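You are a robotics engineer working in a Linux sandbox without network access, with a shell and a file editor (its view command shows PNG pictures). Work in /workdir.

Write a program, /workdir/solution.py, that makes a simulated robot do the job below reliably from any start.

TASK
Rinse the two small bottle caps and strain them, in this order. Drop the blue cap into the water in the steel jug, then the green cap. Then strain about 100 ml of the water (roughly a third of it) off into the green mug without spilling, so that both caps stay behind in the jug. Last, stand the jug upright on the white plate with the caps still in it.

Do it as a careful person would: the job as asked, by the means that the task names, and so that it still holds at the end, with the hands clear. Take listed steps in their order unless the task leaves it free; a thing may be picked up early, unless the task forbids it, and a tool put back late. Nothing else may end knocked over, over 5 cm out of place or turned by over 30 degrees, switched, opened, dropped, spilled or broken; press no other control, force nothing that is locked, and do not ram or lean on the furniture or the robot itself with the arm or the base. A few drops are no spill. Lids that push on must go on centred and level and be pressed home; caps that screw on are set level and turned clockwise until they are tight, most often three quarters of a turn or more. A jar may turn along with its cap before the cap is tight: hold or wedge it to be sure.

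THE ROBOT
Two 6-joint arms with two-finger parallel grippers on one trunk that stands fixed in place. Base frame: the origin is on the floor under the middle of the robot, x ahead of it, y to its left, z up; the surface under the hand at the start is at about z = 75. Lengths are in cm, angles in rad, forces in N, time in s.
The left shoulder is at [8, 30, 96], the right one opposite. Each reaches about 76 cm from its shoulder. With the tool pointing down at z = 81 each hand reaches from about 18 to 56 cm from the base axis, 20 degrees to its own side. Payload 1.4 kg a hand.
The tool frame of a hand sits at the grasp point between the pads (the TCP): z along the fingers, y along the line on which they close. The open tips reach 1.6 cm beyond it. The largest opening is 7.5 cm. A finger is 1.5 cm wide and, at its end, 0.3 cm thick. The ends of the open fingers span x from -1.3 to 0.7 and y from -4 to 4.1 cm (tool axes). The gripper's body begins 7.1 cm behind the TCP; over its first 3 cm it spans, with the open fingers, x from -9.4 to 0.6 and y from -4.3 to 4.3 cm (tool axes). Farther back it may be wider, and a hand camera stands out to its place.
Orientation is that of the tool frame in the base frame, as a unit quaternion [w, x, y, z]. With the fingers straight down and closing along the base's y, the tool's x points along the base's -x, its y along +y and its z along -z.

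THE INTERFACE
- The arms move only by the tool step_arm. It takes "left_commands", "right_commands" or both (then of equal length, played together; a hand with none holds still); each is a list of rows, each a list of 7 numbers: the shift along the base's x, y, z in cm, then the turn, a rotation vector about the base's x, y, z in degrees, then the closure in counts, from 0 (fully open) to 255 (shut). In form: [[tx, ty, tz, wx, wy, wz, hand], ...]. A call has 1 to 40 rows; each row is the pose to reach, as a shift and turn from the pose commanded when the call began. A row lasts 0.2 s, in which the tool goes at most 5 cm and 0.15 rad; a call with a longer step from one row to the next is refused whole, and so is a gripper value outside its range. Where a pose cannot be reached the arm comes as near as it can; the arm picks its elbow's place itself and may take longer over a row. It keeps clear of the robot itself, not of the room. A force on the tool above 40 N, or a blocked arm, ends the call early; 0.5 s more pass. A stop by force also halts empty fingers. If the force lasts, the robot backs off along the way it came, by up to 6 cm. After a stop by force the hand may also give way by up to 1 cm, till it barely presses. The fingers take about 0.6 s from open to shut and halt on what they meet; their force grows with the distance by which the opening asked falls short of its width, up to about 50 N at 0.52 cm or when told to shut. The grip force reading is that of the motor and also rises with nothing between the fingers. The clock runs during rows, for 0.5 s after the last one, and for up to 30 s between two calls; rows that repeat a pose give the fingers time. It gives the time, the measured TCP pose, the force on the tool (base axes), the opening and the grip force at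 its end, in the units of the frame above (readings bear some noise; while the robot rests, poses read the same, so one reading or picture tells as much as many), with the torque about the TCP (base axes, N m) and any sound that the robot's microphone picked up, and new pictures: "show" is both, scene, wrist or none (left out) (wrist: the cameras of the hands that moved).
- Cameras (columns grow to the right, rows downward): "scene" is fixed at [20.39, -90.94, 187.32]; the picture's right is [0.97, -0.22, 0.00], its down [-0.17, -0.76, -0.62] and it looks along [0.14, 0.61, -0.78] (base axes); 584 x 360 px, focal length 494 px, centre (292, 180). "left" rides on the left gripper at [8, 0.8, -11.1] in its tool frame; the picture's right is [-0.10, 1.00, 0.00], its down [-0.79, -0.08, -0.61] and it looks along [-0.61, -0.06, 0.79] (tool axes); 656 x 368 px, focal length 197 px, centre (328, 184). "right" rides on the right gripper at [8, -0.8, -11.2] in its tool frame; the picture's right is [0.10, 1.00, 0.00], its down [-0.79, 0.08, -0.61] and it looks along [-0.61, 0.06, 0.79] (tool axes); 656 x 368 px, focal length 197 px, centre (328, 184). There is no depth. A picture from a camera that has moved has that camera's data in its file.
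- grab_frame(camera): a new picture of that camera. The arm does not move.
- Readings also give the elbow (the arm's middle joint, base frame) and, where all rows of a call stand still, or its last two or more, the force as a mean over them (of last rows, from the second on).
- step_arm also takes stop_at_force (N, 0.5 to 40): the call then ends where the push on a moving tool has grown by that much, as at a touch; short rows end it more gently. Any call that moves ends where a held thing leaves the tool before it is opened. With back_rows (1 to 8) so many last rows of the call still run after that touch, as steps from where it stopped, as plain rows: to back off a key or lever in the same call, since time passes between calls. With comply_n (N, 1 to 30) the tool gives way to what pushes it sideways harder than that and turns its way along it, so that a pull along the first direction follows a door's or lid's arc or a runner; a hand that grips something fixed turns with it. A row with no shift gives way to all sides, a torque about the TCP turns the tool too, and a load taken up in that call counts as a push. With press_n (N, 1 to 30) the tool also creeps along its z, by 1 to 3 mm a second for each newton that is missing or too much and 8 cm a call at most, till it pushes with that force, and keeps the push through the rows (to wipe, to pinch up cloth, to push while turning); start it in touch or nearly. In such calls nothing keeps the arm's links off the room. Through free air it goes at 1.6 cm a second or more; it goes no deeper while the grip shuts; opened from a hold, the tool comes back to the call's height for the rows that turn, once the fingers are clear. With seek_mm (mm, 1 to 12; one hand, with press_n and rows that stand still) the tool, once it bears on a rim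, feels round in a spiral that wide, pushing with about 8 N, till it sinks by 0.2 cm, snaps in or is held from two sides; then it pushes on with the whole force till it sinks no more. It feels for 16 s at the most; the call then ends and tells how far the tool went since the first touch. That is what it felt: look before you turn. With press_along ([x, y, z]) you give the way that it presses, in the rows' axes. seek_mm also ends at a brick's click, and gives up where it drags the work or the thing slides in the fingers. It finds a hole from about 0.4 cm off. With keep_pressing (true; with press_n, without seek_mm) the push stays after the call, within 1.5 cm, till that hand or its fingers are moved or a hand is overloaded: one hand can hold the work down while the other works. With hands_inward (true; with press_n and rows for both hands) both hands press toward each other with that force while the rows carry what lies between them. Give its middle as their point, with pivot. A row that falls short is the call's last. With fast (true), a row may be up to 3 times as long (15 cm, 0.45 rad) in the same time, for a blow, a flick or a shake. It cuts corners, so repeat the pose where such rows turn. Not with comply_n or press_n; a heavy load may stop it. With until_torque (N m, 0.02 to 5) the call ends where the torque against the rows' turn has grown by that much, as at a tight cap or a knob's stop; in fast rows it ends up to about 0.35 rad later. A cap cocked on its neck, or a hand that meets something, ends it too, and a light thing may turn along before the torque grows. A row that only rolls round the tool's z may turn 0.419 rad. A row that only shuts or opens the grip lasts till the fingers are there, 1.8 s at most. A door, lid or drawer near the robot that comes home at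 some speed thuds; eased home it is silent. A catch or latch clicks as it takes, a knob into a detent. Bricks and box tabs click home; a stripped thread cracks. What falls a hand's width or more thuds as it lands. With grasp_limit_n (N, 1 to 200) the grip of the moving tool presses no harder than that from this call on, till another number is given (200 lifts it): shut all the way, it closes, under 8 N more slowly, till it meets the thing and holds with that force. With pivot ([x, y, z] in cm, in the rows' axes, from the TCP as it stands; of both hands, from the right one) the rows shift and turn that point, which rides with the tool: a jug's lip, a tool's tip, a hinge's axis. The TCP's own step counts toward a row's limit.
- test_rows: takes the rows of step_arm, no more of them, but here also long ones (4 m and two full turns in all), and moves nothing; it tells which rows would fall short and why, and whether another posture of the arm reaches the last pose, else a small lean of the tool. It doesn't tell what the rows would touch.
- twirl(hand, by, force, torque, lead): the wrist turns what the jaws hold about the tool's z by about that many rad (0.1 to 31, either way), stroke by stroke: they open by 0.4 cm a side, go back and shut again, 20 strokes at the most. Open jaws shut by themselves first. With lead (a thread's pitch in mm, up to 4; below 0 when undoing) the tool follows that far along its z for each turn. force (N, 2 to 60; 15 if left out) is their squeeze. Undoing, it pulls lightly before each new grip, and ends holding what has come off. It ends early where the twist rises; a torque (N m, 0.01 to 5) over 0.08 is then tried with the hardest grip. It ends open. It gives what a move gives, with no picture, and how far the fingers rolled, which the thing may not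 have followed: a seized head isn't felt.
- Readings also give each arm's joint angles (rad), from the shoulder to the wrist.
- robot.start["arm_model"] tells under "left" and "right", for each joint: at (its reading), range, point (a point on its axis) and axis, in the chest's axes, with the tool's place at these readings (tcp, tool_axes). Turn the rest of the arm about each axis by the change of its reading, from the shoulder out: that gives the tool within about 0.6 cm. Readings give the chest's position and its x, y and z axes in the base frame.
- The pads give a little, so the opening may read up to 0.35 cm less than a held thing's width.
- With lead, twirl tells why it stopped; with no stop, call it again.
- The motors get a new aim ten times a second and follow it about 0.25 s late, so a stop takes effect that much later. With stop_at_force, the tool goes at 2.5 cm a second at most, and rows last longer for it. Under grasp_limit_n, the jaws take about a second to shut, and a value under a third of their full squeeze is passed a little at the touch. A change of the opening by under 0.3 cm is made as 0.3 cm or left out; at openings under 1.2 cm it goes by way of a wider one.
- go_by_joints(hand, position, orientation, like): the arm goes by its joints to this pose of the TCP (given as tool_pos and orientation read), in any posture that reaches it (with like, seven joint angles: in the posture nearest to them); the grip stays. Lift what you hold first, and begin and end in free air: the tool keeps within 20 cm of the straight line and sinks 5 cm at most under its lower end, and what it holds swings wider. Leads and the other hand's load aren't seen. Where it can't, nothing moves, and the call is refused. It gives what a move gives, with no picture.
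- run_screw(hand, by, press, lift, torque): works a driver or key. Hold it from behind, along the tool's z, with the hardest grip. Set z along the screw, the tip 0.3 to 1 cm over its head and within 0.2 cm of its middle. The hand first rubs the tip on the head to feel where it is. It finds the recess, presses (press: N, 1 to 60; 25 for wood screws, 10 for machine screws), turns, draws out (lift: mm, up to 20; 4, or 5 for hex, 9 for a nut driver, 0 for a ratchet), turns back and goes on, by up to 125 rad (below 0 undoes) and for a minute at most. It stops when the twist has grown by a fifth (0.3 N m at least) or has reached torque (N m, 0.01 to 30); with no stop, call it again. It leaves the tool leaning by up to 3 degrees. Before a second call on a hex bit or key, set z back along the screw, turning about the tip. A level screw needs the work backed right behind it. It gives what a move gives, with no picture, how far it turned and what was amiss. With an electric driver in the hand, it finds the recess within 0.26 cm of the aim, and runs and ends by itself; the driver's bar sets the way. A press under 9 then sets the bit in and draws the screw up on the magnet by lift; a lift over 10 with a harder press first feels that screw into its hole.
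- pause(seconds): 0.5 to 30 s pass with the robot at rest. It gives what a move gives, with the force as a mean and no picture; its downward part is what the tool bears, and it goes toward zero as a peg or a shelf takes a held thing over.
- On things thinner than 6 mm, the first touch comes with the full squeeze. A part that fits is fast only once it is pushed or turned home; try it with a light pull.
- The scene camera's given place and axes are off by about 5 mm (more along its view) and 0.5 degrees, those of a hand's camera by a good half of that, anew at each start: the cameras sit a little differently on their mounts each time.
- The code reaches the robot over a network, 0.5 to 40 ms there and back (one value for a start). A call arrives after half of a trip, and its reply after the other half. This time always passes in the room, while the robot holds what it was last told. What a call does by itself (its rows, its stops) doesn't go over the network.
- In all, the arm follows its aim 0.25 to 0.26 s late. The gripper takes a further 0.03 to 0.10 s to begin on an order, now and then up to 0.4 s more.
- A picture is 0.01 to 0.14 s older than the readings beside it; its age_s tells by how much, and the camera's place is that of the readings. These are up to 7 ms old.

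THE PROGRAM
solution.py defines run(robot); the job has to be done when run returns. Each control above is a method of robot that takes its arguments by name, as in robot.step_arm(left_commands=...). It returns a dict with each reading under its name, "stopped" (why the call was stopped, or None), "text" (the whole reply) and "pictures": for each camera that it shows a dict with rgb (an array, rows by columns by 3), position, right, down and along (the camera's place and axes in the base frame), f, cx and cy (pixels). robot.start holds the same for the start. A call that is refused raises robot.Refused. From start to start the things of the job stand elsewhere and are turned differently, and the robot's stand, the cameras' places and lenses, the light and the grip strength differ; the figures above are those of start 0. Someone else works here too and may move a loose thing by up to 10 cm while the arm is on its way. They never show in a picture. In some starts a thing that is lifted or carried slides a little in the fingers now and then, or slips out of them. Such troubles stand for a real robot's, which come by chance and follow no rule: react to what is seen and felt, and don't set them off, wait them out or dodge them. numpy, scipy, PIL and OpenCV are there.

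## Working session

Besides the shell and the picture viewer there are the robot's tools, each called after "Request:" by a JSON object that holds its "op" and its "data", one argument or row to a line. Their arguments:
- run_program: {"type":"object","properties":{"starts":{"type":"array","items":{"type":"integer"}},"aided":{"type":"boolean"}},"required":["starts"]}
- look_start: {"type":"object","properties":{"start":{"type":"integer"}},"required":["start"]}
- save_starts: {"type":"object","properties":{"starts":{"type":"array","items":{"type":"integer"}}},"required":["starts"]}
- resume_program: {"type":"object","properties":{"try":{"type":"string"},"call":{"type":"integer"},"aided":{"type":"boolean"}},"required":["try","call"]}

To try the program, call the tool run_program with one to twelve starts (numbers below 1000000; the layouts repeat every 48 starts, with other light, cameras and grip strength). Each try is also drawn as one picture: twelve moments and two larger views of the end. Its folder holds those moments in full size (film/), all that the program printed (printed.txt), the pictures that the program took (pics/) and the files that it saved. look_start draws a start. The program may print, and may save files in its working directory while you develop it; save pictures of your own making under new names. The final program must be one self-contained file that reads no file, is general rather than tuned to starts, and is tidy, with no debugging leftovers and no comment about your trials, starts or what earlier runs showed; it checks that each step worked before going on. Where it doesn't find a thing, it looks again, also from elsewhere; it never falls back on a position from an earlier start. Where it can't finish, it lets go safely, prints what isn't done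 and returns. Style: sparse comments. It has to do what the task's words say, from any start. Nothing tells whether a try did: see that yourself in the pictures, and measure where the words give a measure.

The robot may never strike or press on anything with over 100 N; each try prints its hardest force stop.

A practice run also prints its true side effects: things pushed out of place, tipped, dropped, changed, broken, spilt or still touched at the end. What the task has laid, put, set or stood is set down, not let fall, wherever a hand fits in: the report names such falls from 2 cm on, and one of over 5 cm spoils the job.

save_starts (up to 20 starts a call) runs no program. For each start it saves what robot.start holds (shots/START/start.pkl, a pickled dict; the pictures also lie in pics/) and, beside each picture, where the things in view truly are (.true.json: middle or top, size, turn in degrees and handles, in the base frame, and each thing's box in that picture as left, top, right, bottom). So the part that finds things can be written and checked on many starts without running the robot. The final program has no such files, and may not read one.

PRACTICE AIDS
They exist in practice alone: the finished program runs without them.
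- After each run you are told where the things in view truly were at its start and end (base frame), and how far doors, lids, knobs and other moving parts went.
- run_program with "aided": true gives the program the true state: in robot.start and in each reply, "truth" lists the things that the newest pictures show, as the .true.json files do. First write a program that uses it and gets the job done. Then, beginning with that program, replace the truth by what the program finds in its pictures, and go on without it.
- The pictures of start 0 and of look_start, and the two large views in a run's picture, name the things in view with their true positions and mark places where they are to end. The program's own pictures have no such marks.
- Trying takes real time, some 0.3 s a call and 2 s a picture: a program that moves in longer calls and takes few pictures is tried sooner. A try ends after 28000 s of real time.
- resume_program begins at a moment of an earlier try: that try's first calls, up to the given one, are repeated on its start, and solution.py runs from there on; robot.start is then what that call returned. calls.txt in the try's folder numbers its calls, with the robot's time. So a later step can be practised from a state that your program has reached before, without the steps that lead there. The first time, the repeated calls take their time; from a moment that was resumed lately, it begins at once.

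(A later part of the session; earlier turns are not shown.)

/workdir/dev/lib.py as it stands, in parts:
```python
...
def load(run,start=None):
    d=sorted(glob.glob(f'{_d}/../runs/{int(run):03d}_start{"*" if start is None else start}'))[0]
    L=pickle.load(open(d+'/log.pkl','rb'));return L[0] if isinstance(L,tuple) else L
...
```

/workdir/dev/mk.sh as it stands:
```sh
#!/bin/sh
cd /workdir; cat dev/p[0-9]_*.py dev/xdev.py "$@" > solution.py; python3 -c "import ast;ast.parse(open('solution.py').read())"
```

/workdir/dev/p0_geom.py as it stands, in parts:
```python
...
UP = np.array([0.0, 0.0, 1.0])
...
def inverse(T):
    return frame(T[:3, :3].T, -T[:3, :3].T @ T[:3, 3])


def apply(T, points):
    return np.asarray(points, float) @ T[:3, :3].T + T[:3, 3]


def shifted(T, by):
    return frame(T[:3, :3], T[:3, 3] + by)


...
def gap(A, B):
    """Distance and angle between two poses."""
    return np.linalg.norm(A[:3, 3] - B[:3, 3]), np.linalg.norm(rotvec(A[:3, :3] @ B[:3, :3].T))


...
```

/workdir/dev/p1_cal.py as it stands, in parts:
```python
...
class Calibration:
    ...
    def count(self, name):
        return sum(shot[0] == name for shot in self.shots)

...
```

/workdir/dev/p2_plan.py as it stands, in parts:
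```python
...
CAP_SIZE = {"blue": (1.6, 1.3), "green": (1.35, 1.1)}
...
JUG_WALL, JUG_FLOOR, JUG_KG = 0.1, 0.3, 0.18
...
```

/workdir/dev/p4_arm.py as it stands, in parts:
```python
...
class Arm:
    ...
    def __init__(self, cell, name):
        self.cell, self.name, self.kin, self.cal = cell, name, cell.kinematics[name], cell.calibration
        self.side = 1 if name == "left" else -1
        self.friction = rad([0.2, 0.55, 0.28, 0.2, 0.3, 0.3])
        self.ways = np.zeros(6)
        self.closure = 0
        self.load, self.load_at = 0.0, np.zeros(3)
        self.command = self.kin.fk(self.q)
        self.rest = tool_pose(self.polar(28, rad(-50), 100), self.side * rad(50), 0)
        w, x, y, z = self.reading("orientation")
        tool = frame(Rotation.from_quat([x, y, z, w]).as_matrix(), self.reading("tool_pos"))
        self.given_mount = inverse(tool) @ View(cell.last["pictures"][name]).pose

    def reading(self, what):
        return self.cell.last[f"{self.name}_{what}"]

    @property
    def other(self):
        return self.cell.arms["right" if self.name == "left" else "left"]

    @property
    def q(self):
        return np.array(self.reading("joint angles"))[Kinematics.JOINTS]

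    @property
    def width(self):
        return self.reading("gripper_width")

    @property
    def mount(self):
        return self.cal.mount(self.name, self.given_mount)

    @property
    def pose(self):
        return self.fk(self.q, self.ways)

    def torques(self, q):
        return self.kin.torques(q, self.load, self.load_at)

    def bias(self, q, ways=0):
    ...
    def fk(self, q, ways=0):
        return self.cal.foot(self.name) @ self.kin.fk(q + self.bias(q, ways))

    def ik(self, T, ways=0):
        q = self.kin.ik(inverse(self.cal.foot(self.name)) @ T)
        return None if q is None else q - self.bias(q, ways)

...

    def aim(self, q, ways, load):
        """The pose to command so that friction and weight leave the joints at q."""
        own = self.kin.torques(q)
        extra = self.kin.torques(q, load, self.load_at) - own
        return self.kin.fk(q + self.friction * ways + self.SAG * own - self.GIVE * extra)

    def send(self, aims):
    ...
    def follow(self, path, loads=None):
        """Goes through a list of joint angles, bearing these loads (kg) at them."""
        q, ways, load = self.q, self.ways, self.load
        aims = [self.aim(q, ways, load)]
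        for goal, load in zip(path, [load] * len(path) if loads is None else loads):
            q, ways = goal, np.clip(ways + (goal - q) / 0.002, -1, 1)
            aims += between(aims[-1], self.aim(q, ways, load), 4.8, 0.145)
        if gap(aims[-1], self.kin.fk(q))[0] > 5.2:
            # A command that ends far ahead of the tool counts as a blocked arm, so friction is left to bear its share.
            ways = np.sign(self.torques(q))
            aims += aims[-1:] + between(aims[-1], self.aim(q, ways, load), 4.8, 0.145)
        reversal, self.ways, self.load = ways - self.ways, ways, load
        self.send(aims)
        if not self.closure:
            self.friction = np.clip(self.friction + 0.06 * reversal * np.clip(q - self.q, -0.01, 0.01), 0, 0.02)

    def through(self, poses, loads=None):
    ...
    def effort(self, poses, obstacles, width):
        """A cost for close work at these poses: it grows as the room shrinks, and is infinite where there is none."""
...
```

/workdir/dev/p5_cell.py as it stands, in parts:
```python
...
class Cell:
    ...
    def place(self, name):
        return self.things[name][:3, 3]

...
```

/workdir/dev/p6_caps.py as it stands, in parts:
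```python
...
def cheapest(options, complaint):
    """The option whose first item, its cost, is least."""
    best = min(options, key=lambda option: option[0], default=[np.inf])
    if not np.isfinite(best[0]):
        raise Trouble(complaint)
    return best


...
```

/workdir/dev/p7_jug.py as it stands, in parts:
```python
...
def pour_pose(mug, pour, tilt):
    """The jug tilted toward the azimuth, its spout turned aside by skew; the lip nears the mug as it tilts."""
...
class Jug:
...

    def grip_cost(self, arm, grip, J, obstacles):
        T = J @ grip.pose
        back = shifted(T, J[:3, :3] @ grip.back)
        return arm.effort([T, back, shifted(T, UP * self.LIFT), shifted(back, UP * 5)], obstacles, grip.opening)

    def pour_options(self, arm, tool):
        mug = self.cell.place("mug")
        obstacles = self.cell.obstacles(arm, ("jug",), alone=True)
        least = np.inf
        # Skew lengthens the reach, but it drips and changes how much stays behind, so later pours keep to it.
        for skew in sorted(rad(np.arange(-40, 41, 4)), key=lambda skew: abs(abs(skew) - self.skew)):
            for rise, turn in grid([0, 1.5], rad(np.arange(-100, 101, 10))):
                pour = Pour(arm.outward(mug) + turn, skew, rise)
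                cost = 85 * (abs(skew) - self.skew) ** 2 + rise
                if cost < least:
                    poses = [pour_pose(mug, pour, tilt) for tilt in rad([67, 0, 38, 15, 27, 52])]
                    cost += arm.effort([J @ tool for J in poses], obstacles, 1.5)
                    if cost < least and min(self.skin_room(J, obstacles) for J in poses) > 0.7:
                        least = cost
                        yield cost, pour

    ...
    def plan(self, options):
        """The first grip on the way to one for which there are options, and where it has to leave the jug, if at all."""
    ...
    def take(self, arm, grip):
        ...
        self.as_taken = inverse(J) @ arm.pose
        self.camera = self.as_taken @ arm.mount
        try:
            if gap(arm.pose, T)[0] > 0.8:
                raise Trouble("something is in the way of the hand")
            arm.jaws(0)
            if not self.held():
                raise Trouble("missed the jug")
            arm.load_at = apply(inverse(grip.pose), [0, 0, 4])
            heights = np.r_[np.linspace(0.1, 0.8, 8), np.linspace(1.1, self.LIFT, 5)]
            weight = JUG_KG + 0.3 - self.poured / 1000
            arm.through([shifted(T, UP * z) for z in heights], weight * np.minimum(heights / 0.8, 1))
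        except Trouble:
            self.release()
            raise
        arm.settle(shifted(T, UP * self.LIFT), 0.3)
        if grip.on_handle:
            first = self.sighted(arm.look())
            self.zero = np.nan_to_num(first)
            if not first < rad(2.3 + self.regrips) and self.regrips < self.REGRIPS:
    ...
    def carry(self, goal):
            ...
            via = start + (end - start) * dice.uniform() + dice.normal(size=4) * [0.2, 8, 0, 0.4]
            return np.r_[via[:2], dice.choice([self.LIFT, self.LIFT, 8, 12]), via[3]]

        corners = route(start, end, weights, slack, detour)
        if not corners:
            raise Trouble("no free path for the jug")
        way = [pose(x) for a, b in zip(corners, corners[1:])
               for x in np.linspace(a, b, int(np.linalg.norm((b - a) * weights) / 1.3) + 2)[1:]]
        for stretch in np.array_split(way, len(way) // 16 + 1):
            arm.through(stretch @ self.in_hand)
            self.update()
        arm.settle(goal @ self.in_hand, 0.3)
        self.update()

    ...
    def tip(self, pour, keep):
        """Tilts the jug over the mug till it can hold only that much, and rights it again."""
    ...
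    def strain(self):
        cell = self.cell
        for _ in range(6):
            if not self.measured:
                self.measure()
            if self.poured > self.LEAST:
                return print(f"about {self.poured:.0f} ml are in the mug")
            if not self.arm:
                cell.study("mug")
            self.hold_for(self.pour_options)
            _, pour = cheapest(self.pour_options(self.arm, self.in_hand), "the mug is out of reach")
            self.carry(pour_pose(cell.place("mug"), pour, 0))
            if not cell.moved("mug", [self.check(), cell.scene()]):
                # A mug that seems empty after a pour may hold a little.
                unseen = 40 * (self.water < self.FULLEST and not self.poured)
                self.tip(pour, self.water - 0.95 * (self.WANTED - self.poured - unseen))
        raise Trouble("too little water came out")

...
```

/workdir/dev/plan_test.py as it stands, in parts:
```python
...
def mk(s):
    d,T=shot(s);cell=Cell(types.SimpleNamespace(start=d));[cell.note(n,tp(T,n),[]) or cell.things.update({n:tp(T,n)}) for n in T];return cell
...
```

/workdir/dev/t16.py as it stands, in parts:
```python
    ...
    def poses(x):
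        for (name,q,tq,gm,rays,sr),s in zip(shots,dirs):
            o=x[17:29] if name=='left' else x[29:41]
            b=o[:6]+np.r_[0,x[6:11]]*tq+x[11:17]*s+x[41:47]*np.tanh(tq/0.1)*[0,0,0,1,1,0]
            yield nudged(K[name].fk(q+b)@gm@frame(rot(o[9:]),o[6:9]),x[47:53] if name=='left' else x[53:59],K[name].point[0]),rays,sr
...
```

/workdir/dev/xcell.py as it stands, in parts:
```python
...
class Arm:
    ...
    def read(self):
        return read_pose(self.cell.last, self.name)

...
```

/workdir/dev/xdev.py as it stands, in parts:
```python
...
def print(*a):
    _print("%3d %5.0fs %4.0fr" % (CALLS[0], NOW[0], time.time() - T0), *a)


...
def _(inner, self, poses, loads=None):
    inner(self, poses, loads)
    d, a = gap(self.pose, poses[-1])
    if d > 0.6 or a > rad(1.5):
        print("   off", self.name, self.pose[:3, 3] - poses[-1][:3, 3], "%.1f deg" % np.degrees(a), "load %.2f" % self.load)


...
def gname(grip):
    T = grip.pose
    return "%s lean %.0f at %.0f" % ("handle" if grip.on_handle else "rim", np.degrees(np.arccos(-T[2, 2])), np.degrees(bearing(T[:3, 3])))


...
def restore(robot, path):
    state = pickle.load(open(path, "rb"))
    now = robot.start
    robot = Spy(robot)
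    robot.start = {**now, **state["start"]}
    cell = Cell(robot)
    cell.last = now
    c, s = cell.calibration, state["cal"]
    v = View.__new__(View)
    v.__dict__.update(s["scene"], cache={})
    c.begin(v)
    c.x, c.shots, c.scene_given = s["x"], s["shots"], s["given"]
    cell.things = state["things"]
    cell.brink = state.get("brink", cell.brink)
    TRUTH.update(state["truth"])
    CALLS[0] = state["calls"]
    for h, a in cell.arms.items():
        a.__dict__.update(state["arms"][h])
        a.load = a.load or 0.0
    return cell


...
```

```bash
cd /workdir; cp -r dev dev_bak_030 2>/dev/null; python3 - <<'E'
import re
def sub(path, old, new):
    s=open(path).read(); assert s.count(old)==1,(path,old,s.count(old)); open(path,'w').write(s.replace(old,new))
p='dev/p4_arm.py'
sub(p,'''        self.command = self.kin.fk(self.q)
        self.rest''','''        self.command = self.kin.fk(self.q)
        # A call that ends with the tool some 8 cm from the command counts as blocked, though only a load holds it back.
        self.safe_lag = 6.7
        self.rest''')
sub(p,'''    def aim(self, q, ways, load):
        """The pose to command so that friction and weight leave the joints at q."""
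        own = self.kin.torques(q)
        extra = self.kin.torques(q, load, self.load_at) - own
        return self.kin.fk(q + self.friction * ways + self.SAG * own - self.GIVE * extra)
''','''    def aim(self, q, ways, load, load_at=None):
        """The pose to command so that friction and weight leave the joints at q."""
        own = self.kin.torques(q)
        extra = self.kin.torques(q, load, self.load_at if load_at is None else load_at) - own
        return self.kin.fk(q + self.friction * ways + self.SAG * own - self.GIVE * extra)

    def excess_lag(self, q, command):
        """By how much the true tool is too far from a command."""
        origin = self.fk(self.kin.at)[:3, 3] - self.kin.home[:3, 3]
        return max(np.linalg.norm(command + origin - self.fk(q)[:3, 3]) - self.safe_lag, 0)
''')
sub(p,'''                self.command = self.kin.fk(self.q)
                raise''','''                self.command = self.aim(self.q, 0, 0.75 * self.load)
                self.safe_lag -= 0.6 * bool(self.load)
                raise''')
sub(p,'''        if gap(aims[-1], self.kin.fk(q))[0] > 5.2:
            # A command that ends far ahead of the tool counts as a blocked arm, so friction is left to bear its share.
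''','''        if load and self.excess_lag(q, (self.command + aims[-1] - aims[0])[:3, 3]):
            # Friction is left to bear its share.
''')
p='dev/p7_jug.py'
sub(p,'''    def grip_cost(self, arm, grip, J, obstacles):
        T = J @ grip.pose
        back = shifted(T, J[:3, :3] @ grip.back)
        return arm.effort([T, back, shifted(T, UP * self.LIFT), shifted(back, UP * 5)], obstacles, grip.opening)
''','''    @property
    def weight(self):
        return JUG_KG + 0.3 - self.poured / 1000

    def burden(self, arm, J, tool):
        """A cost for holding the jug where its weight makes the arm lag too far."""
        q = arm.ik(J @ tool)
        command = arm.aim(q, np.sign(arm.kin.torques(q)), self.weight, apply(inverse(tool), UP * 4))
        return 15 * arm.excess_lag(q, command[:3, 3]) ** 2

    def grip_cost(self, arm, grip, J, obstacles):
        T, lifted = J @ grip.pose, shifted(J, UP * self.LIFT)
        back = shifted(T, J[:3, :3] @ grip.back)
        cost = arm.effort([T, back, lifted @ grip.pose, shifted(back, UP * 5)], obstacles, grip.opening)
        return cost + self.burden(arm, lifted, grip.pose) if np.isfinite(cost) else cost
''')
sub(p,'''                    cost += arm.effort([J @ tool for J in poses], obstacles, 1.5)
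''','''                    cost += arm.effort([J @ tool for J in poses], obstacles, 1.5)
                    cost += cost < least and self.burden(arm, poses[1], tool)
''')
sub(p,'''            weight = JUG_KG + 0.3 - self.poured / 1000
            arm.through([shifted(T, UP * z) for z in heights], weight * np.minimum(heights / 0.8, 1))''','''            arm.through([shifted(T, UP * z) for z in heights], self.weight * np.minimum(heights / 0.8, 1))''')
sub(p,"apply(inverse(grip.pose), [0, 0, 4])","apply(inverse(grip.pose), UP * 4)")
sub(p,'''        for stretch in np.array_split(way, len(way) // 16 + 1):
''','''        stops = [i for i in range(14, len(way) - 3, 14) if not self.burden(arm, way[i - 1], self.in_hand)]
        for stretch in np.split(np.array(way), stops):
''')
sub(p,'''                self.tip(pour, self.water - 0.95 * (self.WANTED - self.poured - unseen))''','''                share = 0.84 if self.poured else 0.95
                self.tip(pour, self.water - share * (self.WANTED - self.poured - unseen))''')
p='dev/xdev.py'
sub(p,'''        a.load = a.load or 0.0
''','''        a.load = a.load or 0.0
''')
sub(p,'''    d, a = gap(self.pose, poses[-1])
''','''    d, a = gap(self.pose, poses[-1])
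    if self.load and self.excess_lag(self.q, self.command[:3, 3]) > 0.3:
        print("   lag %.1f" % (self.safe_lag + self.excess_lag(self.q, self.command[:3, 3])))
''')
E
cat > dev/t84.py <<'E'
import sys;sys.path.insert(0,'dev')
from plan_test import *
S=pickle.load(open(sys.argv[2],'rb'))
def lead(jug,arm,J,g):
    arm.safe_lag,k=0,arm.safe_lag;b=np.sqrt(jug.burden(arm,J,g.pose)/15);arm.safe_lag=k;return b
for s in eval(sys.argv[1]):
    cell=mk(s);cell.calibration.x=S['cal']['x'].copy();[cell.things.pop(n) for n in CAP_SIZE];jug=Jug(cell);out=[];t=time.time()
    try:
      for opt in(jug.pour_options,jug.plate_options):
        for _ in range(3):
            a,g,rest=jug.plan(opt);out.append(a.name[0]+gname(g)+' L%.1f'%lead(jug,a,shifted(cell.things['jug'],UP*3.5),g))
            if rest is None:
                jug.arm,jug.grip,jug.as_taken=a,g,g.pose;break
            cell.things['jug']=rest;jug.arm=None;out.append('-> L%.1f'%lead(jug,a,shifted(rest,UP*3.5),g))
        c,p=cheapest(opt(a,g.pose),'x')
        if isinstance(p,Pour):
            cell.things['jug']=pour_pose(cell.place('mug'),p,0);out.append('POUR sk%.0f L%.1f |'%(np.degrees(p.skew),lead(jug,a,cell.things['jug'],g)));jug.poured=100
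        else: out.append('PLATE L%.1f'%lead(jug,a,shifted(p,UP*3.5),g))
    except Trouble as e: out.append('TROUBLE %s'%e)
    print(s,*out,'%.0fs'%(time.time()-t),flush=True)
E
cat dev/lib.py | head -12; (python3 dev/t84.py "range(0,18)" runs/026_start23/s2.pkl > /tmp/a.txt & python3 dev/t84.py "range(18,36)" runs/026_start23/s2.pkl > /tmp/b.txt; wait); cat /tmp/a.txt /tmp/b.txt
```

```text
import glob,os,pickle,json,sys,time
_d=os.path.dirname(os.path.abspath(__file__))
for _f in sorted(glob.glob(_d+'/p[0-9]_*.py')): exec(compile(open(_f).read(),_f,'exec'),globals())
np.set_printoptions(precision=2,suppress=True,linewidth=170)
sys.path.insert(0,_d)
from mont import mont
def pose_of(reply, hand):
    w, x, y, z = reply[hand + "_orientation"]
    return frame(Rotation.from_quat([x, y, z, w]).as_matrix(), reply[hand + "_tool_pos"])
def shot(s):
    d=pickle.load(open(f'{_d}/../shots/{s}/start.pkl','rb'));T={}
    for c in ['scene','right','left']:
0 rR20@-101 L2.7 -> L3.0 rH55@0 L3.0 POUR sk0 L2.3 | rH55@0 L1.9 PLATE L6.5 3s
1 rH55@0 L4.4 POUR sk0 L2.1 | rH55@0 L1.8 PLATE L6.5 2s
2 lR20@-94 L2.7 -> L2.9 rH65@0 L6.6 POUR sk-12 L3.0 | rH65@0 L2.3 -> L5.6 lH55@0 L3.6 PLATE L5.2 4s
3 lR35@-69 L4.7 -> L4.2 rH65@0 L6.0 POUR sk12 L4.1 | rH65@0 L3.5 -> L3.8 lH55@0 L5.3 PLATE L5.7 4s
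4 rR20@-69 L3.6 -> L3.0 rH55@0 L3.8 POUR sk0 L2.5 | rH55@0 L2.2 PLATE L6.9 3s
5 rR20@-101 L3.2 -> L3.1 rH55@0 L4.5 POUR sk0 L2.6 | rH55@0 L2.3 PLATE L7.0 3s
6 rH45@0 L7.0 POUR sk4 L3.3 | rH45@0 L2.9 -> L3.3 lH55@0 L4.8 PLATE L4.4 2s
7 rR20@69 L3.5 -> L3.0 rH55@0 L3.9 POUR sk-4 L2.1 | rH55@0 L1.7 -> L4.2 lH55@0 L5.3 PLATE L5.2 3s
8 lR20@-101 L1.3 -> L2.0 lH65@0 L1.7 POUR sk8 L2.9 | lH65@0 L2.4 PLATE L4.7 2s
9 lR20@-101 L2.2 -> L2.7 rH55@0 L5.0 POUR sk0 L2.6 | rH55@0 L2.2 -> L4.4 lH55@0 L4.1 PLATE L4.5 3s
10 lR20@-101 L1.7 -> L1.8 rH55@0 L6.5 POUR sk0 L2.0 | rH55@0 L1.5 -> L6.2 lH55@0 L2.3 PLATE L4.4 3s
11 lR20@-119 L2.9 -> L2.9 rH65@0 L4.4 POUR sk-32 L4.9 | rH65@0 L4.0 -> L5.1 lH55@0 L5.8 PLATE L3.8 5s
12 lR20@-119 L2.8 -> L2.5 rH65@0 L6.5 POUR sk0 L3.8 | rH65@0 L3.2 -> L5.7 lH55@0 L3.5 PLATE L5.3 3s
13 lH55@0 L4.6 -> L5.8 rH65@0 L5.6 POUR sk12 L5.0 | rH65@0 L4.4 -> L4.4 lH55@0 L4.6 PLATE L5.4 4s
14 lR20@101 L2.2 -> L2.2 rH55@0 L5.2 POUR sk-4 L1.9 | rH55@0 L1.5 -> L5.9 lH55@0 L2.5 PLATE L4.1 4s
15 rH55@0 L4.6 POUR sk0 L3.1 | rH55@0 L2.8 -> L3.3 lH55@0 L4.8 PLATE L4.3 2s
16 lR20@-119 L3.2 -> L2.7 rH65@0 L5.8 POUR sk-8 L4.9 | rH65@0 L4.2 -> L5.5 lH55@0 L3.6 PLATE L5.5 4s
17 lH55@0 L2.6 -> L5.1 rH65@0 L5.3 POUR sk-8 L4.2 | rH65@0 L3.6 -> L6.2 lH65@0 L4.8 PLATE L4.7 3s
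18 rR20@-101 L4.2 -> L4.6 rH55@0 L6.6 POUR sk-4 L2.4 | rH55@0 L1.9 PLATE L7.0 3s
19 lR20@-119 L3.0 -> L3.0 rH55@0 L5.1 POUR sk-4 L2.0 | rH55@0 L1.5 -> L5.9 lH55@0 L2.5 PLATE L4.5 4s
20 rH65@0 L6.0 POUR sk-28 L4.7 | rH65@0 L3.9 -> L6.2 lH65@0 L4.8 PLATE L6.7 2s
21 rH55@0 L5.1 POUR sk0 L2.9 | rH55@0 L2.5 -> L2.8 lH55@0 L5.1 PLATE L4.2 2s
22 rH65@0 L6.0 POUR sk-4 L4.3 | rH65@0 L3.7 -> L4.3 lH55@0 L4.9 PLATE L5.9 2s
23 lR20@-101 L2.1 -> L1.9 rH65@0 L6.5 POUR sk-12 L5.6 | rH65@0 L4.8 -> L5.5 lH55@0 L3.6 PLATE L5.6 4s
24 rH55@0 L6.6 POUR sk4 L3.6 | rH55@0 L3.2 -> L4.4 lH55@0 L4.1 PLATE L4.2 2s
25 rR20@69 L3.6 -> L3.6 rH55@0 L3.7 POUR sk0 L3.0 | rH55@0 L2.7 -> L2.9 lH55@0 L5.1 PLATE L4.6 4s
26 lR20@-119 L3.2 -> L2.7 rH55@0 L5.8 POUR sk-4 L2.1 | rH55@0 L1.6 -> L6.1 lH55@0 L2.8 PLATE L4.5 4s
27 lR20@-119 L3.0 -> L2.5 rH65@0 L6.5 POUR sk-4 L4.3 | rH65@0 L3.7 -> L5.8 lH55@0 L4.0 PLATE L4.3 4s
28 rR20@69 L4.4 -> L3.7 rH55@0 L4.1 POUR sk4 L3.3 | rH55@0 L2.8 -> L3.5 lH55@0 L5.2 PLATE L4.6 3s
29 rH55@0 L4.2 POUR sk0 L2.4 | rH55@0 L2.0 PLATE L6.9 1s
30 lH55@0 L5.6 -> L6.7 rH65@0 L6.3 POUR sk-24 L4.2 | rH65@0 L3.4 -> L6.5 lH65@0 L5.0 PLATE L6.7 4s
31 lH55@0 L6.5 -> L6.7 rH55@0 L3.9 POUR sk-4 L2.0 | rH55@0 L1.6 PLATE L6.3 3s
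32 rH55@0 L6.5 POUR sk0 L2.9 | rH55@0 L2.6 -> L2.8 lH55@0 L5.1 PLATE L4.7 2s
33 rR20@-101 L3.6 -> L3.8 rH55@0 L6.7 POUR sk0 L2.7 | rH55@0 L2.4 -> L2.9 lH55@0 L5.1 PLATE L4.5 3s
34 rR20@-69 L4.1 -> L3.0 rH55@0 L3.8 POUR sk-4 L1.8 | rH55@0 L1.4 -> L5.5 lH55@0 L4.4 PLATE L5.5 4s
35 lH55@0 L4.8 -> L5.1 rH55@0 L5.2 POUR sk0 L1.8 | rH55@0 L1.4 -> L6.0 lH55@0 L2.4 PLATE L4.7 3s
```

```bash
cd /workdir; sed -n '/dumped s2/,$p' runs/026_start0/printed.txt | cut -c1-190 | grep -v "hang\|   ear\|>> Cell" | head -90
```

```text
 95   212s  366r == dumped s2 at call 95
 95   212s  366r >> Jug  strain
 97   217s  375r    find [38] mug 0.49 [ 45.39 -41.75] [0.16 0.59 0.71]
100   222s  385r    find [40] jug 0.84 [ 38.94 -20.84] [ 0.05  0.58 -0.42]
100   222s  386r plan pour_options right rim lean 20 at -101 (array([ 40., -20.]), -120) 1.4s
100   222s  386r >> Jug  take right
105   233s  402r    moved? [41, 42] jug False near 0.83 hidden 0.00 [0. 0.] [ 0.05  0.58 -0.42]
107   236s  414r    shut right 0.55 49.8
108   239s  438r    off right [-0.54 -0.4  -0.16] 1.5 deg load 0.48
109   240s  444r >> Jug  carry
115   244s  475r >> Jug  set_down
117   250s  516r    relax right lead [0.36 0.06 0.16] went [0.03 0.05 0.01] [1.5, 0.2, 3.2] true [39.2, -22.6, 81.1] yaw -120.0 tilt 8 (call 117)
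120   256s  536r    after set_down true [39.2, -22.7, 80.5] yaw -121.0 tilt 0 (call 120) | believed [ 39.07 -21.6   80.5 ] yaw -120 tilt 0.0 None
123   261s  549r    find [48] jug 0.79 [ 40.14 -20.55] [-0.01  0.57 -0.03]
123   261s  550r plan pour_options right handle lean 55 at 0 None 1.1s
123   261s  550r >> Jug  take right
130   277s  586r    shut right 1.22 50.4
134   282s  610r    foot 51 0.3
134   282s  611r >> Jug  carry
145   293s  668r    moved? [56, 57] mug False near 0.54 hidden 0.00 [0. 0.] [ 0.16  0.59 -1.  ]
145   293s  668r >> Jug  tip
145   293s  668r tip az -60 skew 4 rise 0.0 water 338 keep 243
150   298s  724r    moved? [59, 60] mug False near 0.55 hidden 0.00 [0. 0.] [ 0.16  0.59 -1.  ]
163   320s 1012r >> Jug  measure
163   320s 1013r >> Jug  put_down
164   320s 1015r >> Jug  carry
169   324s 1044r >> Jug  set_down
171   330s 1070r    relax right lead [ 0.16 -0.08 -0.15] went [-0.1   0.12 -0.15] [0.1, -0.2, 1.5] true [43.1, -23.2, 80.5] yaw 120.0 tilt 0 (call 171)
172   332s 1080r trouble: the right arm cannot reach that far
175   344s 1112r >> Jug  strain
175   344s 1112r >> Jug  measure
177   349s 1126r    find [69] mug 0.47 [ 45.48 -41.72] [ 0.26  0.62 -0.62]
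179   352s 1137r    near [70] mug 0.46 hidden 0.00 [-0.25 -0.06] [ 0.01  0.56 -1.  ]
179   352s 1137r    steps [70] peak 0.177 at 75 ml, from 1.0
181   357s 1152r    near [71] mug 0.62 hidden 0.00 [-0.05 -0.03] [ 0.21  0.59 -1.  ]
181   357s 1152r    steps [71] peak 0.170 at 73 ml, from 1.0
181   357s 1152r MUG 75 kept 239 sum 313
183   362s 1167r    find [72] mug 0.46 [ 45.39 -41.72] [0.16 0.62 1.54]
186   367s 1182r    find [74] jug 0.51 [ 42.09 -29.56] [  -1.83   -4.76 -165.62]
188   372s 1195r    find [75] jug 0.56 [ 41.03 -32.5 ] [ -2.89  -7.7  -68.25]
188   372s 1196r plan pour_options right rim lean 20 at -51 (array([ 44., -24.]), 120) 1.3s
188   372s 1196r >> Jug  take right
194   382s 1224r    moved? [76, 77] jug True near 0.26 hidden 0.00 [3.27 2.02] [  0.37  -5.68 -76.03]
195   383s 1228r trouble: the jug is not where it was
196   389s 1243r >> Jug  strain
198   393s 1257r    find [78] mug 0.48 [ 45.38 -41.73] [0.15 0.6  0.79]
201   398s 1272r    find [80] jug 0.54 [ 42.09 -32.03] [ -1.83  -7.23 -67.91]
201   398s 1273r plan pour_options right rim lean 20 at 69 (array([ 44., -24.]), 120) 1.3s
201   398s 1273r >> Jug  take right
206   407s 1299r    moved? [81, 82] jug True near 0.29 hidden 0.00 [1.98 7.77] [  0.15   0.54 114.  ]
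207   408s 1303r trouble: the jug is not where it was
208   413s 1313r >> Jug  strain
210   417s 1327r    find [83] mug 0.45 [ 45.41 -41.77] [0.18 0.57 0.75]
213   422s 1342r    find [85] jug 0.71 [ 43.92 -24.14] [-0.    0.66 -1.66]
213   422s 1343r plan pour_options right handle lean 55 at 0 None 1.3s
213   422s 1343r >> Jug  take right
220   437s 1388r    shut right 1.22 49.8
223   441s 1409r    foot 88 3.9
225   447s 1429r    relax right lead [ 0.13 -0.04  0.03] went [-0.03  0.06  0.  ] [0.9, 1.2, 1.5] true [42.8, -22.9, 80.8] yaw 118.0 tilt 3 (call 225)
228   453s 1447r trouble: the jug slid as it was lifted
230   462s 1469r >> Jug  strain
232   467s 1480r    find [89] mug 0.49 [ 45.3  -41.81] [0.07 0.52 0.88]
235   472s 1495r    find [91] jug 0.64 [ 43.69 -23.61] [ 0.02  0.82 -1.16]
235   472s 1496r plan pour_options right handle lean 45 at 0 None 1.0s
235   472s 1496r >> Jug  take right
242   486s 1526r    shut right 1.22 49.8
244   489s 1539r    foot 94 -0.0
244   489s 1539r >> Jug  carry
257   506s 1606r    moved? [101, 102] mug False near 0.56 hidden 0.07 [0. 0.] [ 0.07  0.52 -1.  ]
257   506s 1606r >> Jug  tip
257   506s 1606r tip az 70 skew -4 rise 0.0 water 239 keep 215
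262   512s 1652r    moved? [104, 105] mug False near 0.05 hidden 0.93 [0. 0.] [ 0.07  0.52 -1.  ]
273   530s 1768r >> Jug  measure
276   542s 1814r    look 110 left shift [-0.08  0.05 -0.16]
276   542s 1814r    near [110] mug 0.66 hidden 0.00 [ 0.27 -0.19] [ 0.34  0.34 -1.  ]
276   542s 1814r    steps [110] peak 0.129 at 95 ml, from 1.0
276   542s 1815r MUG 93 kept 214 sum 307
276   542s 1815r about 93 ml are in the mug
276   542s 1815r >> Jug  serve
277   542s 1820r plan plate_options right handle lean 45 at 0 None 0.3s
279   556s 1861r >> Jug  carry
281   563s 1887r    off right [ 0.34 -0.12  0.49] 1.0 deg load 0.41
285   570s 1929r    off right [-0.23 -0.13 -1.15] 0.9 deg load 0.41
290   574s 1949r >> Jug  set_down
292   581s 1977r    relax right lead [0.51 0.41 0.82] went [-0.05 -0.08 -0.12] [-2.8, -0.9, 0.2] true [65.2, -1.6, 81.1] yaw -154.0 tilt 0 (call 292)
295   586s 1988r    after set_down true [65.2, -1.6, 81.1] yaw -154.0 tilt 0 (call 295) | believed [64.82 -1.01 81.1 ] yaw -154 tilt 0.0 None
297   592s 1998r    find [119] jug 0.82 [67.    0.52] [0.14 1.3  3.25]
297   592s 1998r done
297   592s 1998r == dumped s9 at call 297
```

```bash
cd /workdir; cat dev/v.py; python3 dev/v.py 026:0 "[73,74,75,79,80,85]" 2
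```

```text
import sys;sys.path.insert(0,'dev')
from lib import *
L=load(*sys.argv[1].split(':'))
sel=eval(sys.argv[2]) if len(sys.argv)>2 else range(len(L))
mont([np.clip(view(L[i]).rgb*1.3,0,255).astype(np.uint8) for i in sel],int(sys.argv[3]) if len(sys.argv)>3 else 3,'dev/v.png',[f"{i} {L[i]['tag']} call {L[i]['calls']}" for i in sel])
```

View /workdir/dev/v.png

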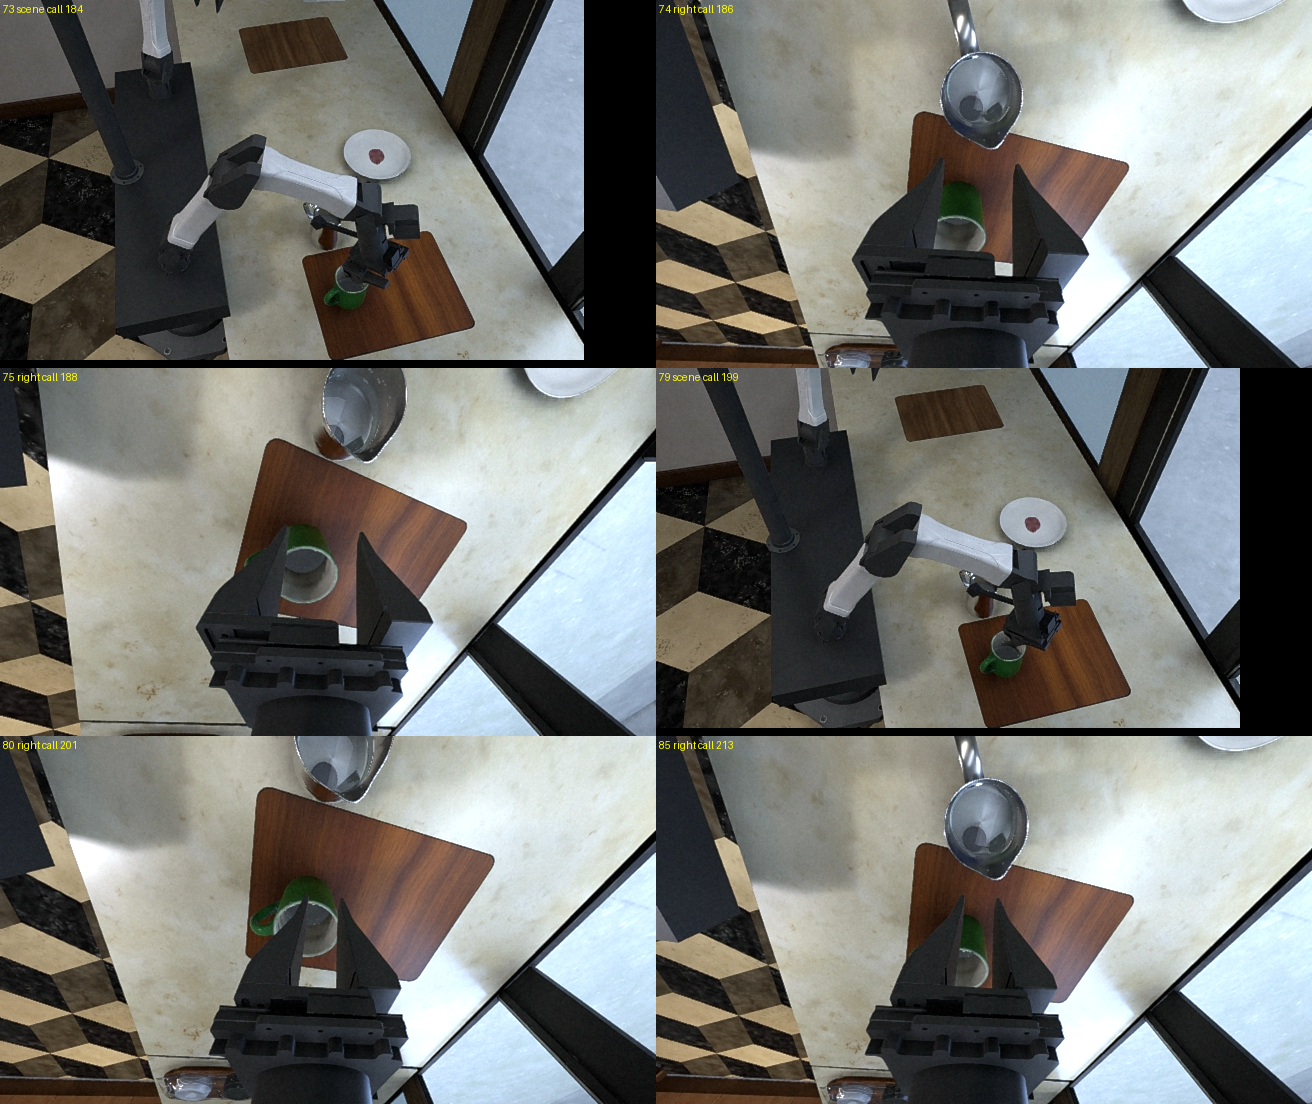

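```bash
cd /workdir; cat dev/p3_see.py; sed -n 12,60p dev/lib.py
```

```text
# ---------------------------------------------------------------- finding things

# An edge is (feature, full contrast, weight, points, outward directions), in the thing's own frame and as seen from
# the given eyes. The feature is higher inside it. With a negative contrast it is higher outside or on the edge itself;
# with a tuple, on either side.

def arc(eyes, radius, z, near, n):
    """The part of a circle that faces the eye, or the rest of it."""
    half = np.arccos(np.minimum(radius / (np.hypot(eyes[:, :1], eyes[:, 1:2]) + 1e-6), 0.9))
    a = np.arctan2(eyes[:, 1:2], eyes[:, :1])
    a = a + half * np.linspace(-0.9, 0.9, n) if near else a + np.pi + (np.pi - half) * np.linspace(-0.9, 0.9, n)
    out = np.dstack([np.cos(a), np.sin(a), np.zeros_like(a)])
    return out * radius + UP * z, out


def flanks(eyes, radii, heights):
    half = np.arccos(np.minimum(radii / (np.hypot(eyes[:, :1], eyes[:, 1:2]) + 1e-6), 1))
    a = np.arctan2(eyes[:, 1:2], eyes[:, :1]) + np.hstack([half, -half])
    out = np.dstack([np.cos(a), np.sin(a), np.zeros_like(a)])
    return out * np.tile(radii, 2)[:, None] + UP * np.tile(heights, 2)[:, None], out


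def both_sides(points, width):
    sides = np.repeat([[0, 1, 0], [0, -1, 0]], len(points), axis=0)
    return np.vstack([points, points]) + sides * width / 2, sides


def cap_edges(name, eyes):
    radius, height = CAP_SIZE[name]
    return [(name, 1, 1, *arc(eyes, radius, 0, True, 8)), (name, 1, 1, *arc(eyes, radius, height, False, 8))]


def mug_edges(name, eyes):
    heights = np.linspace(1.5, MUG_HEIGHT - 1, 6)
    return [("green", 1, 1, *flanks(eyes, np.full(6, MUG_RADIUS), heights)),
            ("green", 1, 0.5, *arc(eyes, MUG_RADIUS - 0.2, 0, True, 8)),
            ("green", -1, 1, *arc(eyes, MUG_RADIUS - 0.1, MUG_HEIGHT, True, 12)),
            ("green", 1, 0.4, *both_sides(MUG_EAR[1:6], EAR_WIDTH))]


def plate_edges(name, eyes):
    return [("pink", 1, 0.6, ring(2.4, PLATE_FLOOR, 12), ring(2.5, 0, 12)),
            ("light", (0.25,), 1, ring(PLATE_RADIUS, PLATE_HEIGHT, 36), ring(1, 0, 36))]


def jug_edges(name, eyes):
    return [("light", -0.7, 1, *jug_rim(40)), ("light", (0.5,), 0.25, *both_sides(JUG_STRAP[1:8], STRAP_WIDTH))]


EDGES = {"jug": jug_edges, "mug": mug_edges, "plate": plate_edges, "blue": cap_edges, "green": cap_edges}


def agreement(view, name, poses, reach):
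    """How well each pose explains a picture, and the share of its edges that is in sight."""
    R, p = poses[:, :3, :3].transpose(0, 2, 1), poses[:, None, :3, 3]
    eyes = ((view.eye - p) @ poses[:, :3, :3])[:, 0]
    reach = np.maximum(reach, 1.1 * np.linalg.norm(eyes, axis=1) / view.f)[:, None, None]
    score = seen = total = 0
    for feature, contrast, weight, points, out in EDGES[name](name, eyes):
        inner, outer = (view.probe(feature, (points + side * out * reach) @ R + p) for side in (-1, 1))
        if isinstance(contrast, tuple):
            step = abs(inner - outer) / contrast[0]
        elif contrast < 0:
            step = (inner - np.maximum(outer, view.probe(feature, points @ R + p))) / contrast
        else:
            step = (inner - outer) / contrast
        step = np.tanh(1.5 * step)
        score = score + weight * np.nan_to_num(step).mean(axis=1)
        seen = seen + weight * np.isfinite(step).mean(axis=1)
        total += weight
    return score / total, seen / total


def rating(views, name, poses, reach):
    """The mean agreement over the views that show the thing; it falls where less than one does."""
    score, seen = np.sum([agreement(view, name, poses, reach) for view in views], axis=0)
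    return score / np.maximum(seen, 0.8)


def upright(X):
    poses = np.tile(np.eye(4), (len(X), 1, 1))
    poses[:, :3, :3] = Rotation.from_rotvec(X[:, 3:] * UP).as_matrix()
    poses[:, :3, 3] = X[:, :3]
    return poses


def grid(*axes):
    return np.stack(np.meshgrid(*axes, indexing="ij"), axis=-1).reshape(-1, len(axes))


def find(views, name, around=None, span=12.0, yaw=None):
    """The best standing pose of a thing and its rating, anywhere on the table or around a place."""
    step = 0.7 if name in CAP_SIZE else 1.0
    low, high = ((16, -55), (92, 58)) if around is None else (around[:2] - span, around[:2] + span + 0.01)
    X = grid(np.arange(low[0], high[0], step), np.arange(low[1], high[1], step), [TABLE], [yaw or 0.0])
    reach = 0.8 * step
    X = X[np.argsort(-rating(views, name, upright(X), reach))[:40]]
    turn = rad(15) * (name in ("jug", "mug") and yaw is None)
    if turn:
        X = (X[:, None] + grid([0], [0], [0], np.arange(24) * turn)).reshape(-1, 4)
    for keep in (30, 12, 6, 3, 2, 1):
        X = X[np.argsort(-rating(views, name, upright(X), reach))[:keep]]
        step, turn, reach = step * 0.5, turn * 0.55, max(reach * 0.6, 0.2)
        around = np.array([-1, 0, 1])
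        X = (X[:, None] + grid(around * step, around * step, [0], around * turn if turn else [0])).reshape(-1, 4)
    poses = upright(X)
    best = poses[np.argmax(rating(views, name, poses, reach))]
    return best, rating(views, name, best[None], 0.6 if name == "plate" else 0.4)[0]


def find_near(views, name, T):
    """The best pose close to T with the same heading, its rating, and the share of the thing that is hidden."""
    T, score = find(views, name, T[:3, 3], 0.5, bearing(T[:3, 0]))
    return T, score, max(1 - sum(agreement(view, name, T[None], 0.4)[1][0] for view in views) / 0.8, 0)


EAR_HEADINGS = rad(np.arange(0, 360, 5))


def ear_votes(view, T):
    """For each heading, how green the picture is where the mug's handle would show beside its body."""
    body = np.vstack([ring(MUG_RADIUS + 0.4, 0), ring(MUG_RADIUS + 0.2, MUG_HEIGHT)])
    shown = np.float32(view.free > view.outline(apply(T, body)))
    ear = np.linspace(MUG_EAR[:-1], MUG_EAR[1:], 3, endpoint=False).reshape(-1, 3)
    ears = np.array([apply(standing(T[:3, 3], yaw), ear) for yaw in EAR_HEADINGS])
    return view.sample(np.nan_to_num(view.feature("green") - 0.25) * shown, ears).mean(axis=1)


def jug_droop(view, expected):
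    """The droop that explains where the holding hand's camera, placed in the jug's frame, sees the foot; or NaN."""
    angles = expected + rad(np.arange(-7, 17, 0.2))
    foot = np.array([heading(a) * JUG_FOOT for a in np.linspace(-1, 1, 61)])
    strip = view.sample(np.log(view.rgb + 10), np.array([apply(drooped(a), foot) for a in angles]))
    edge = np.tanh(np.linalg.norm(np.gradient(blur(strip, 1.0), axis=0), axis=2) / 0.1).mean(axis=1)
    k = np.argmax((edge - 0.6 * abs(angles - expected))[:-16])
    if edge[k] < np.median(edge) + 0.12:
        return np.nan
    # The foot is bevelled, and only its outer side looks the same in any light.
    fall = np.maximum(-np.gradient(edge), 0)[k:k + 16] * (edge[k:k + 16] < 0.75 * edge[k])
    return np.average(angles[k:k + 16], weights=fall ** 2 + 1e-9)


def through_mouth(view, T, radius, height, points):
    """Whether points inside a vessel, given in its frame, can be seen through its mouth."""
    eye = apply(inverse(T), view.eye)
    at_rim = points + (eye - points) * (height - points[..., 2:]) / (eye[2] - points[..., 2:])
    inside = np.hypot(at_rim[..., 0], at_rim[..., 1]) < radius - 0.3
    return inside & (view.sample(view.free, apply(T, points)) > 0)


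def fit_bore(view, T):
    """The mug's pose, shifted a little so that the inner edge of its rim matches this one picture."""
    points, out = ring(MUG_BORE, MUG_HEIGHT, 90), ring(1, 0, 90)
    grey = np.where(view.free, blur(view.rgb.mean(axis=2), 0.7), np.float32("nan"))
    for reach in (0.5, 0.3, 0.2):
        offsets = np.arange(-reach, reach + 0.01, 0.02)
        across = apply(T, points[:, None] + out[:, None] * offsets[:, None])
        slope = np.nan_to_num(np.gradient(blur(view.sample(grey, across), 1.0), axis=1))
        seen, weight = offsets[np.argmax(slope, axis=1)], np.clip(20 * slope.max(axis=1), 0, 16)
        x = least_squares(lambda x: np.r_[np.arcsinh((out[:, :2] @ x - seen) * weight), x / 0.4], np.zeros(2)).x
        T = shifted(T, T[:3, :2] @ x)
    return T


MUG_LEVELS = np.arange(1.0, 5.1, 0.05)


def blue_steps(view, T):
    """For each level, how much bluer the mug's far wall is below it than above; NaN where it is out of sight."""
    T, half = fit_bore(view, T), 14
    heights = MUG_LEVELS[0] + 0.05 * np.arange(-half, len(MUG_LEVELS) + half)
    around = bearing(apply(inverse(T), view.eye)) + np.pi + np.linspace(-1, 1, 41)
    wall = np.array([heading(a) * MUG_BORE for a in around]) + heights[:, None, None] * UP
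    r, _, b = cv2.split(view.sample(np.log(view.rgb + 8), apply(T, wall)))
    tint = np.where(through_mouth(view, T, MUG_BORE, MUG_HEIGHT, wall), cv2.blur(b - r, (5, 1)), np.nan)
    kernel = np.clip(np.arange(half, -half - 1, -1) / 5, -1, 1)
    steps = sliding_window_view(tint, len(kernel), axis=0) @ kernel / kernel[:half].sum()
    return np.array([np.nanmedian(row) if np.isfinite(row).sum() >= 10 else np.nan for row in steps])


def mug_water(curves):
    """The millilitres that blue steps from several pictures show, 0 if there is no water line, or None if in doubt."""
    counts = np.isfinite(curves).sum(axis=0)
    steps = np.nansum(curves, axis=0) / np.sqrt(np.maximum(counts, 1))
    k = np.argmax(steps)
    near = abs(MUG_LEVELS - MUG_LEVELS[k]) < 0.9
    if steps[k] < 0.06:
        return 0.0 if counts[8:].min() > 2 else None
    if steps[~near].max() > 0.7 * steps[k] or counts[max(k - 4, 0)] < min(len(curves), 2):
        return None
    level = np.average(MUG_LEVELS[near], weights=np.maximum(steps[near] - 0.7 * steps[k], 0))
    return np.pi * MUG_BORE ** 2 * (level - MUG_FLOOR)


def shows_inside(view, J, name):
    """How plainly the jug's floor shows a dark disc with the tint of a cap; from 2 on it is one."""
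    points = grid(np.arange(-4, 4, 0.1), np.arange(-4, 4, 0.1), [2.5]).reshape(80, 80, 3)
    seen = through_mouth(view, J, JUG_MOUTH - JUG_WALL, JUG_HEIGHT, points)
    seen &= np.linalg.norm(points[..., :2], axis=2) < 3.9
    colours = view.sample(np.log(blur(view.rgb, 1.0) + 8), apply(J, points)) * seen[..., None]
    radius = np.linalg.norm(points[20:61, 20:61, :2], axis=2) / CAP_SIZE[name][0]
    means, shares = [], []
    for zone in (radius < 0.7, (radius > 1) & (radius < 1.25)):
        kernel = np.float32(zone / zone.sum())
        shares.append(cv2.filter2D(np.float32(seen), -1, kernel, borderType=cv2.BORDER_CONSTANT))
        means.append(cv2.filter2D(colours, -1, kernel, borderType=cv2.BORDER_CONSTANT) / (shares[-1][..., None] + 1e-3))
    r, g, b = cv2.split(means[0] - means[1])
    tint = b - g if name == "blue" else 2 * g - r - b
    return np.max(np.minimum(tint / 0.015, -g / 0.04) * (shares[0] > 0.7) * (shares[1] > 0.4))
    for c in ['scene','right','left']:
        for t in json.load(open(f'{_d}/../shots/{s}/pics/000_{c}.true.json'))['things']:
            n={3.2:'blue',2.7:'green',11.6:'mug',12.5:'jug',20.0:'plate'}[t['size'][0]];T[n]=t
    return d,T
def kins(S): return {h:Kinematics(S['arm_model'][h],np.array(S['chest position'])) for h in('left','right')}
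from PIL import Image
def pics(run):
    d=glob.glob(f'{_d}/../runs/{int(run):03d}_*')[0];out=[]
    for f in sorted(glob.glob(d+'/pics/*.png')):
        p=json.load(open(f[:-4]+'.json'));p['rgb']=np.array(Image.open(f).convert('RGB'));n,c=os.path.basename(f)[:-4].split('_');out.append((int(n),c,p))
    return out
def mkview(t):
    v=View.__new__(View);v.rgb=t[0].astype(np.float32);v.pose,v.f,v.centre,v.free=t[1:5];v.hand=t[5];v.truth=t[6] if len(t)>6 else None;v.cache={};return v
def load(run,start=None):
    d=sorted(glob.glob(f'{_d}/../runs/{int(run):03d}_start{"*" if start is None else start}'))[0]
    L=pickle.load(open(d+'/log.pkl','rb'));return L[0] if isinstance(L,tuple) else L
def view(e):
    v=View.__new__(View);v.rgb=(cv2.imdecode(e['jpg'],1) if 'jpg' in e else e['rgb']).astype(np.float32);v.pose,v.f,v.centre=e['pose'],e['f'],e['centre']
    v.free=e['free'] if e['free'].ndim==2 else np.unpackbits(e['free'])[:v.rgb.shape[0]*v.rgb.shape[1]].reshape(v.rgb.shape[:2]);v.cache={};return v
def crop(v,p,half=60,s=4,g=1.6,marks=()):
    u=v.pixels(p);im=cv2.getRectSubPix(v.rgb,(2*half,2*half),tuple(map(float,u)))
    im=np.clip(cv2.resize(im,None,fx=s,fy=s,interpolation=cv2.INTER_CUBIC)*g,0,255).astype(np.uint8)
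    for P,c in marks:
        for x in (v.pixels(P)-u+half)*s-0.5: cv2.circle(im,tuple(int(a) for a in np.clip(x,-9,9999)),1,c,-1)
    return im
```

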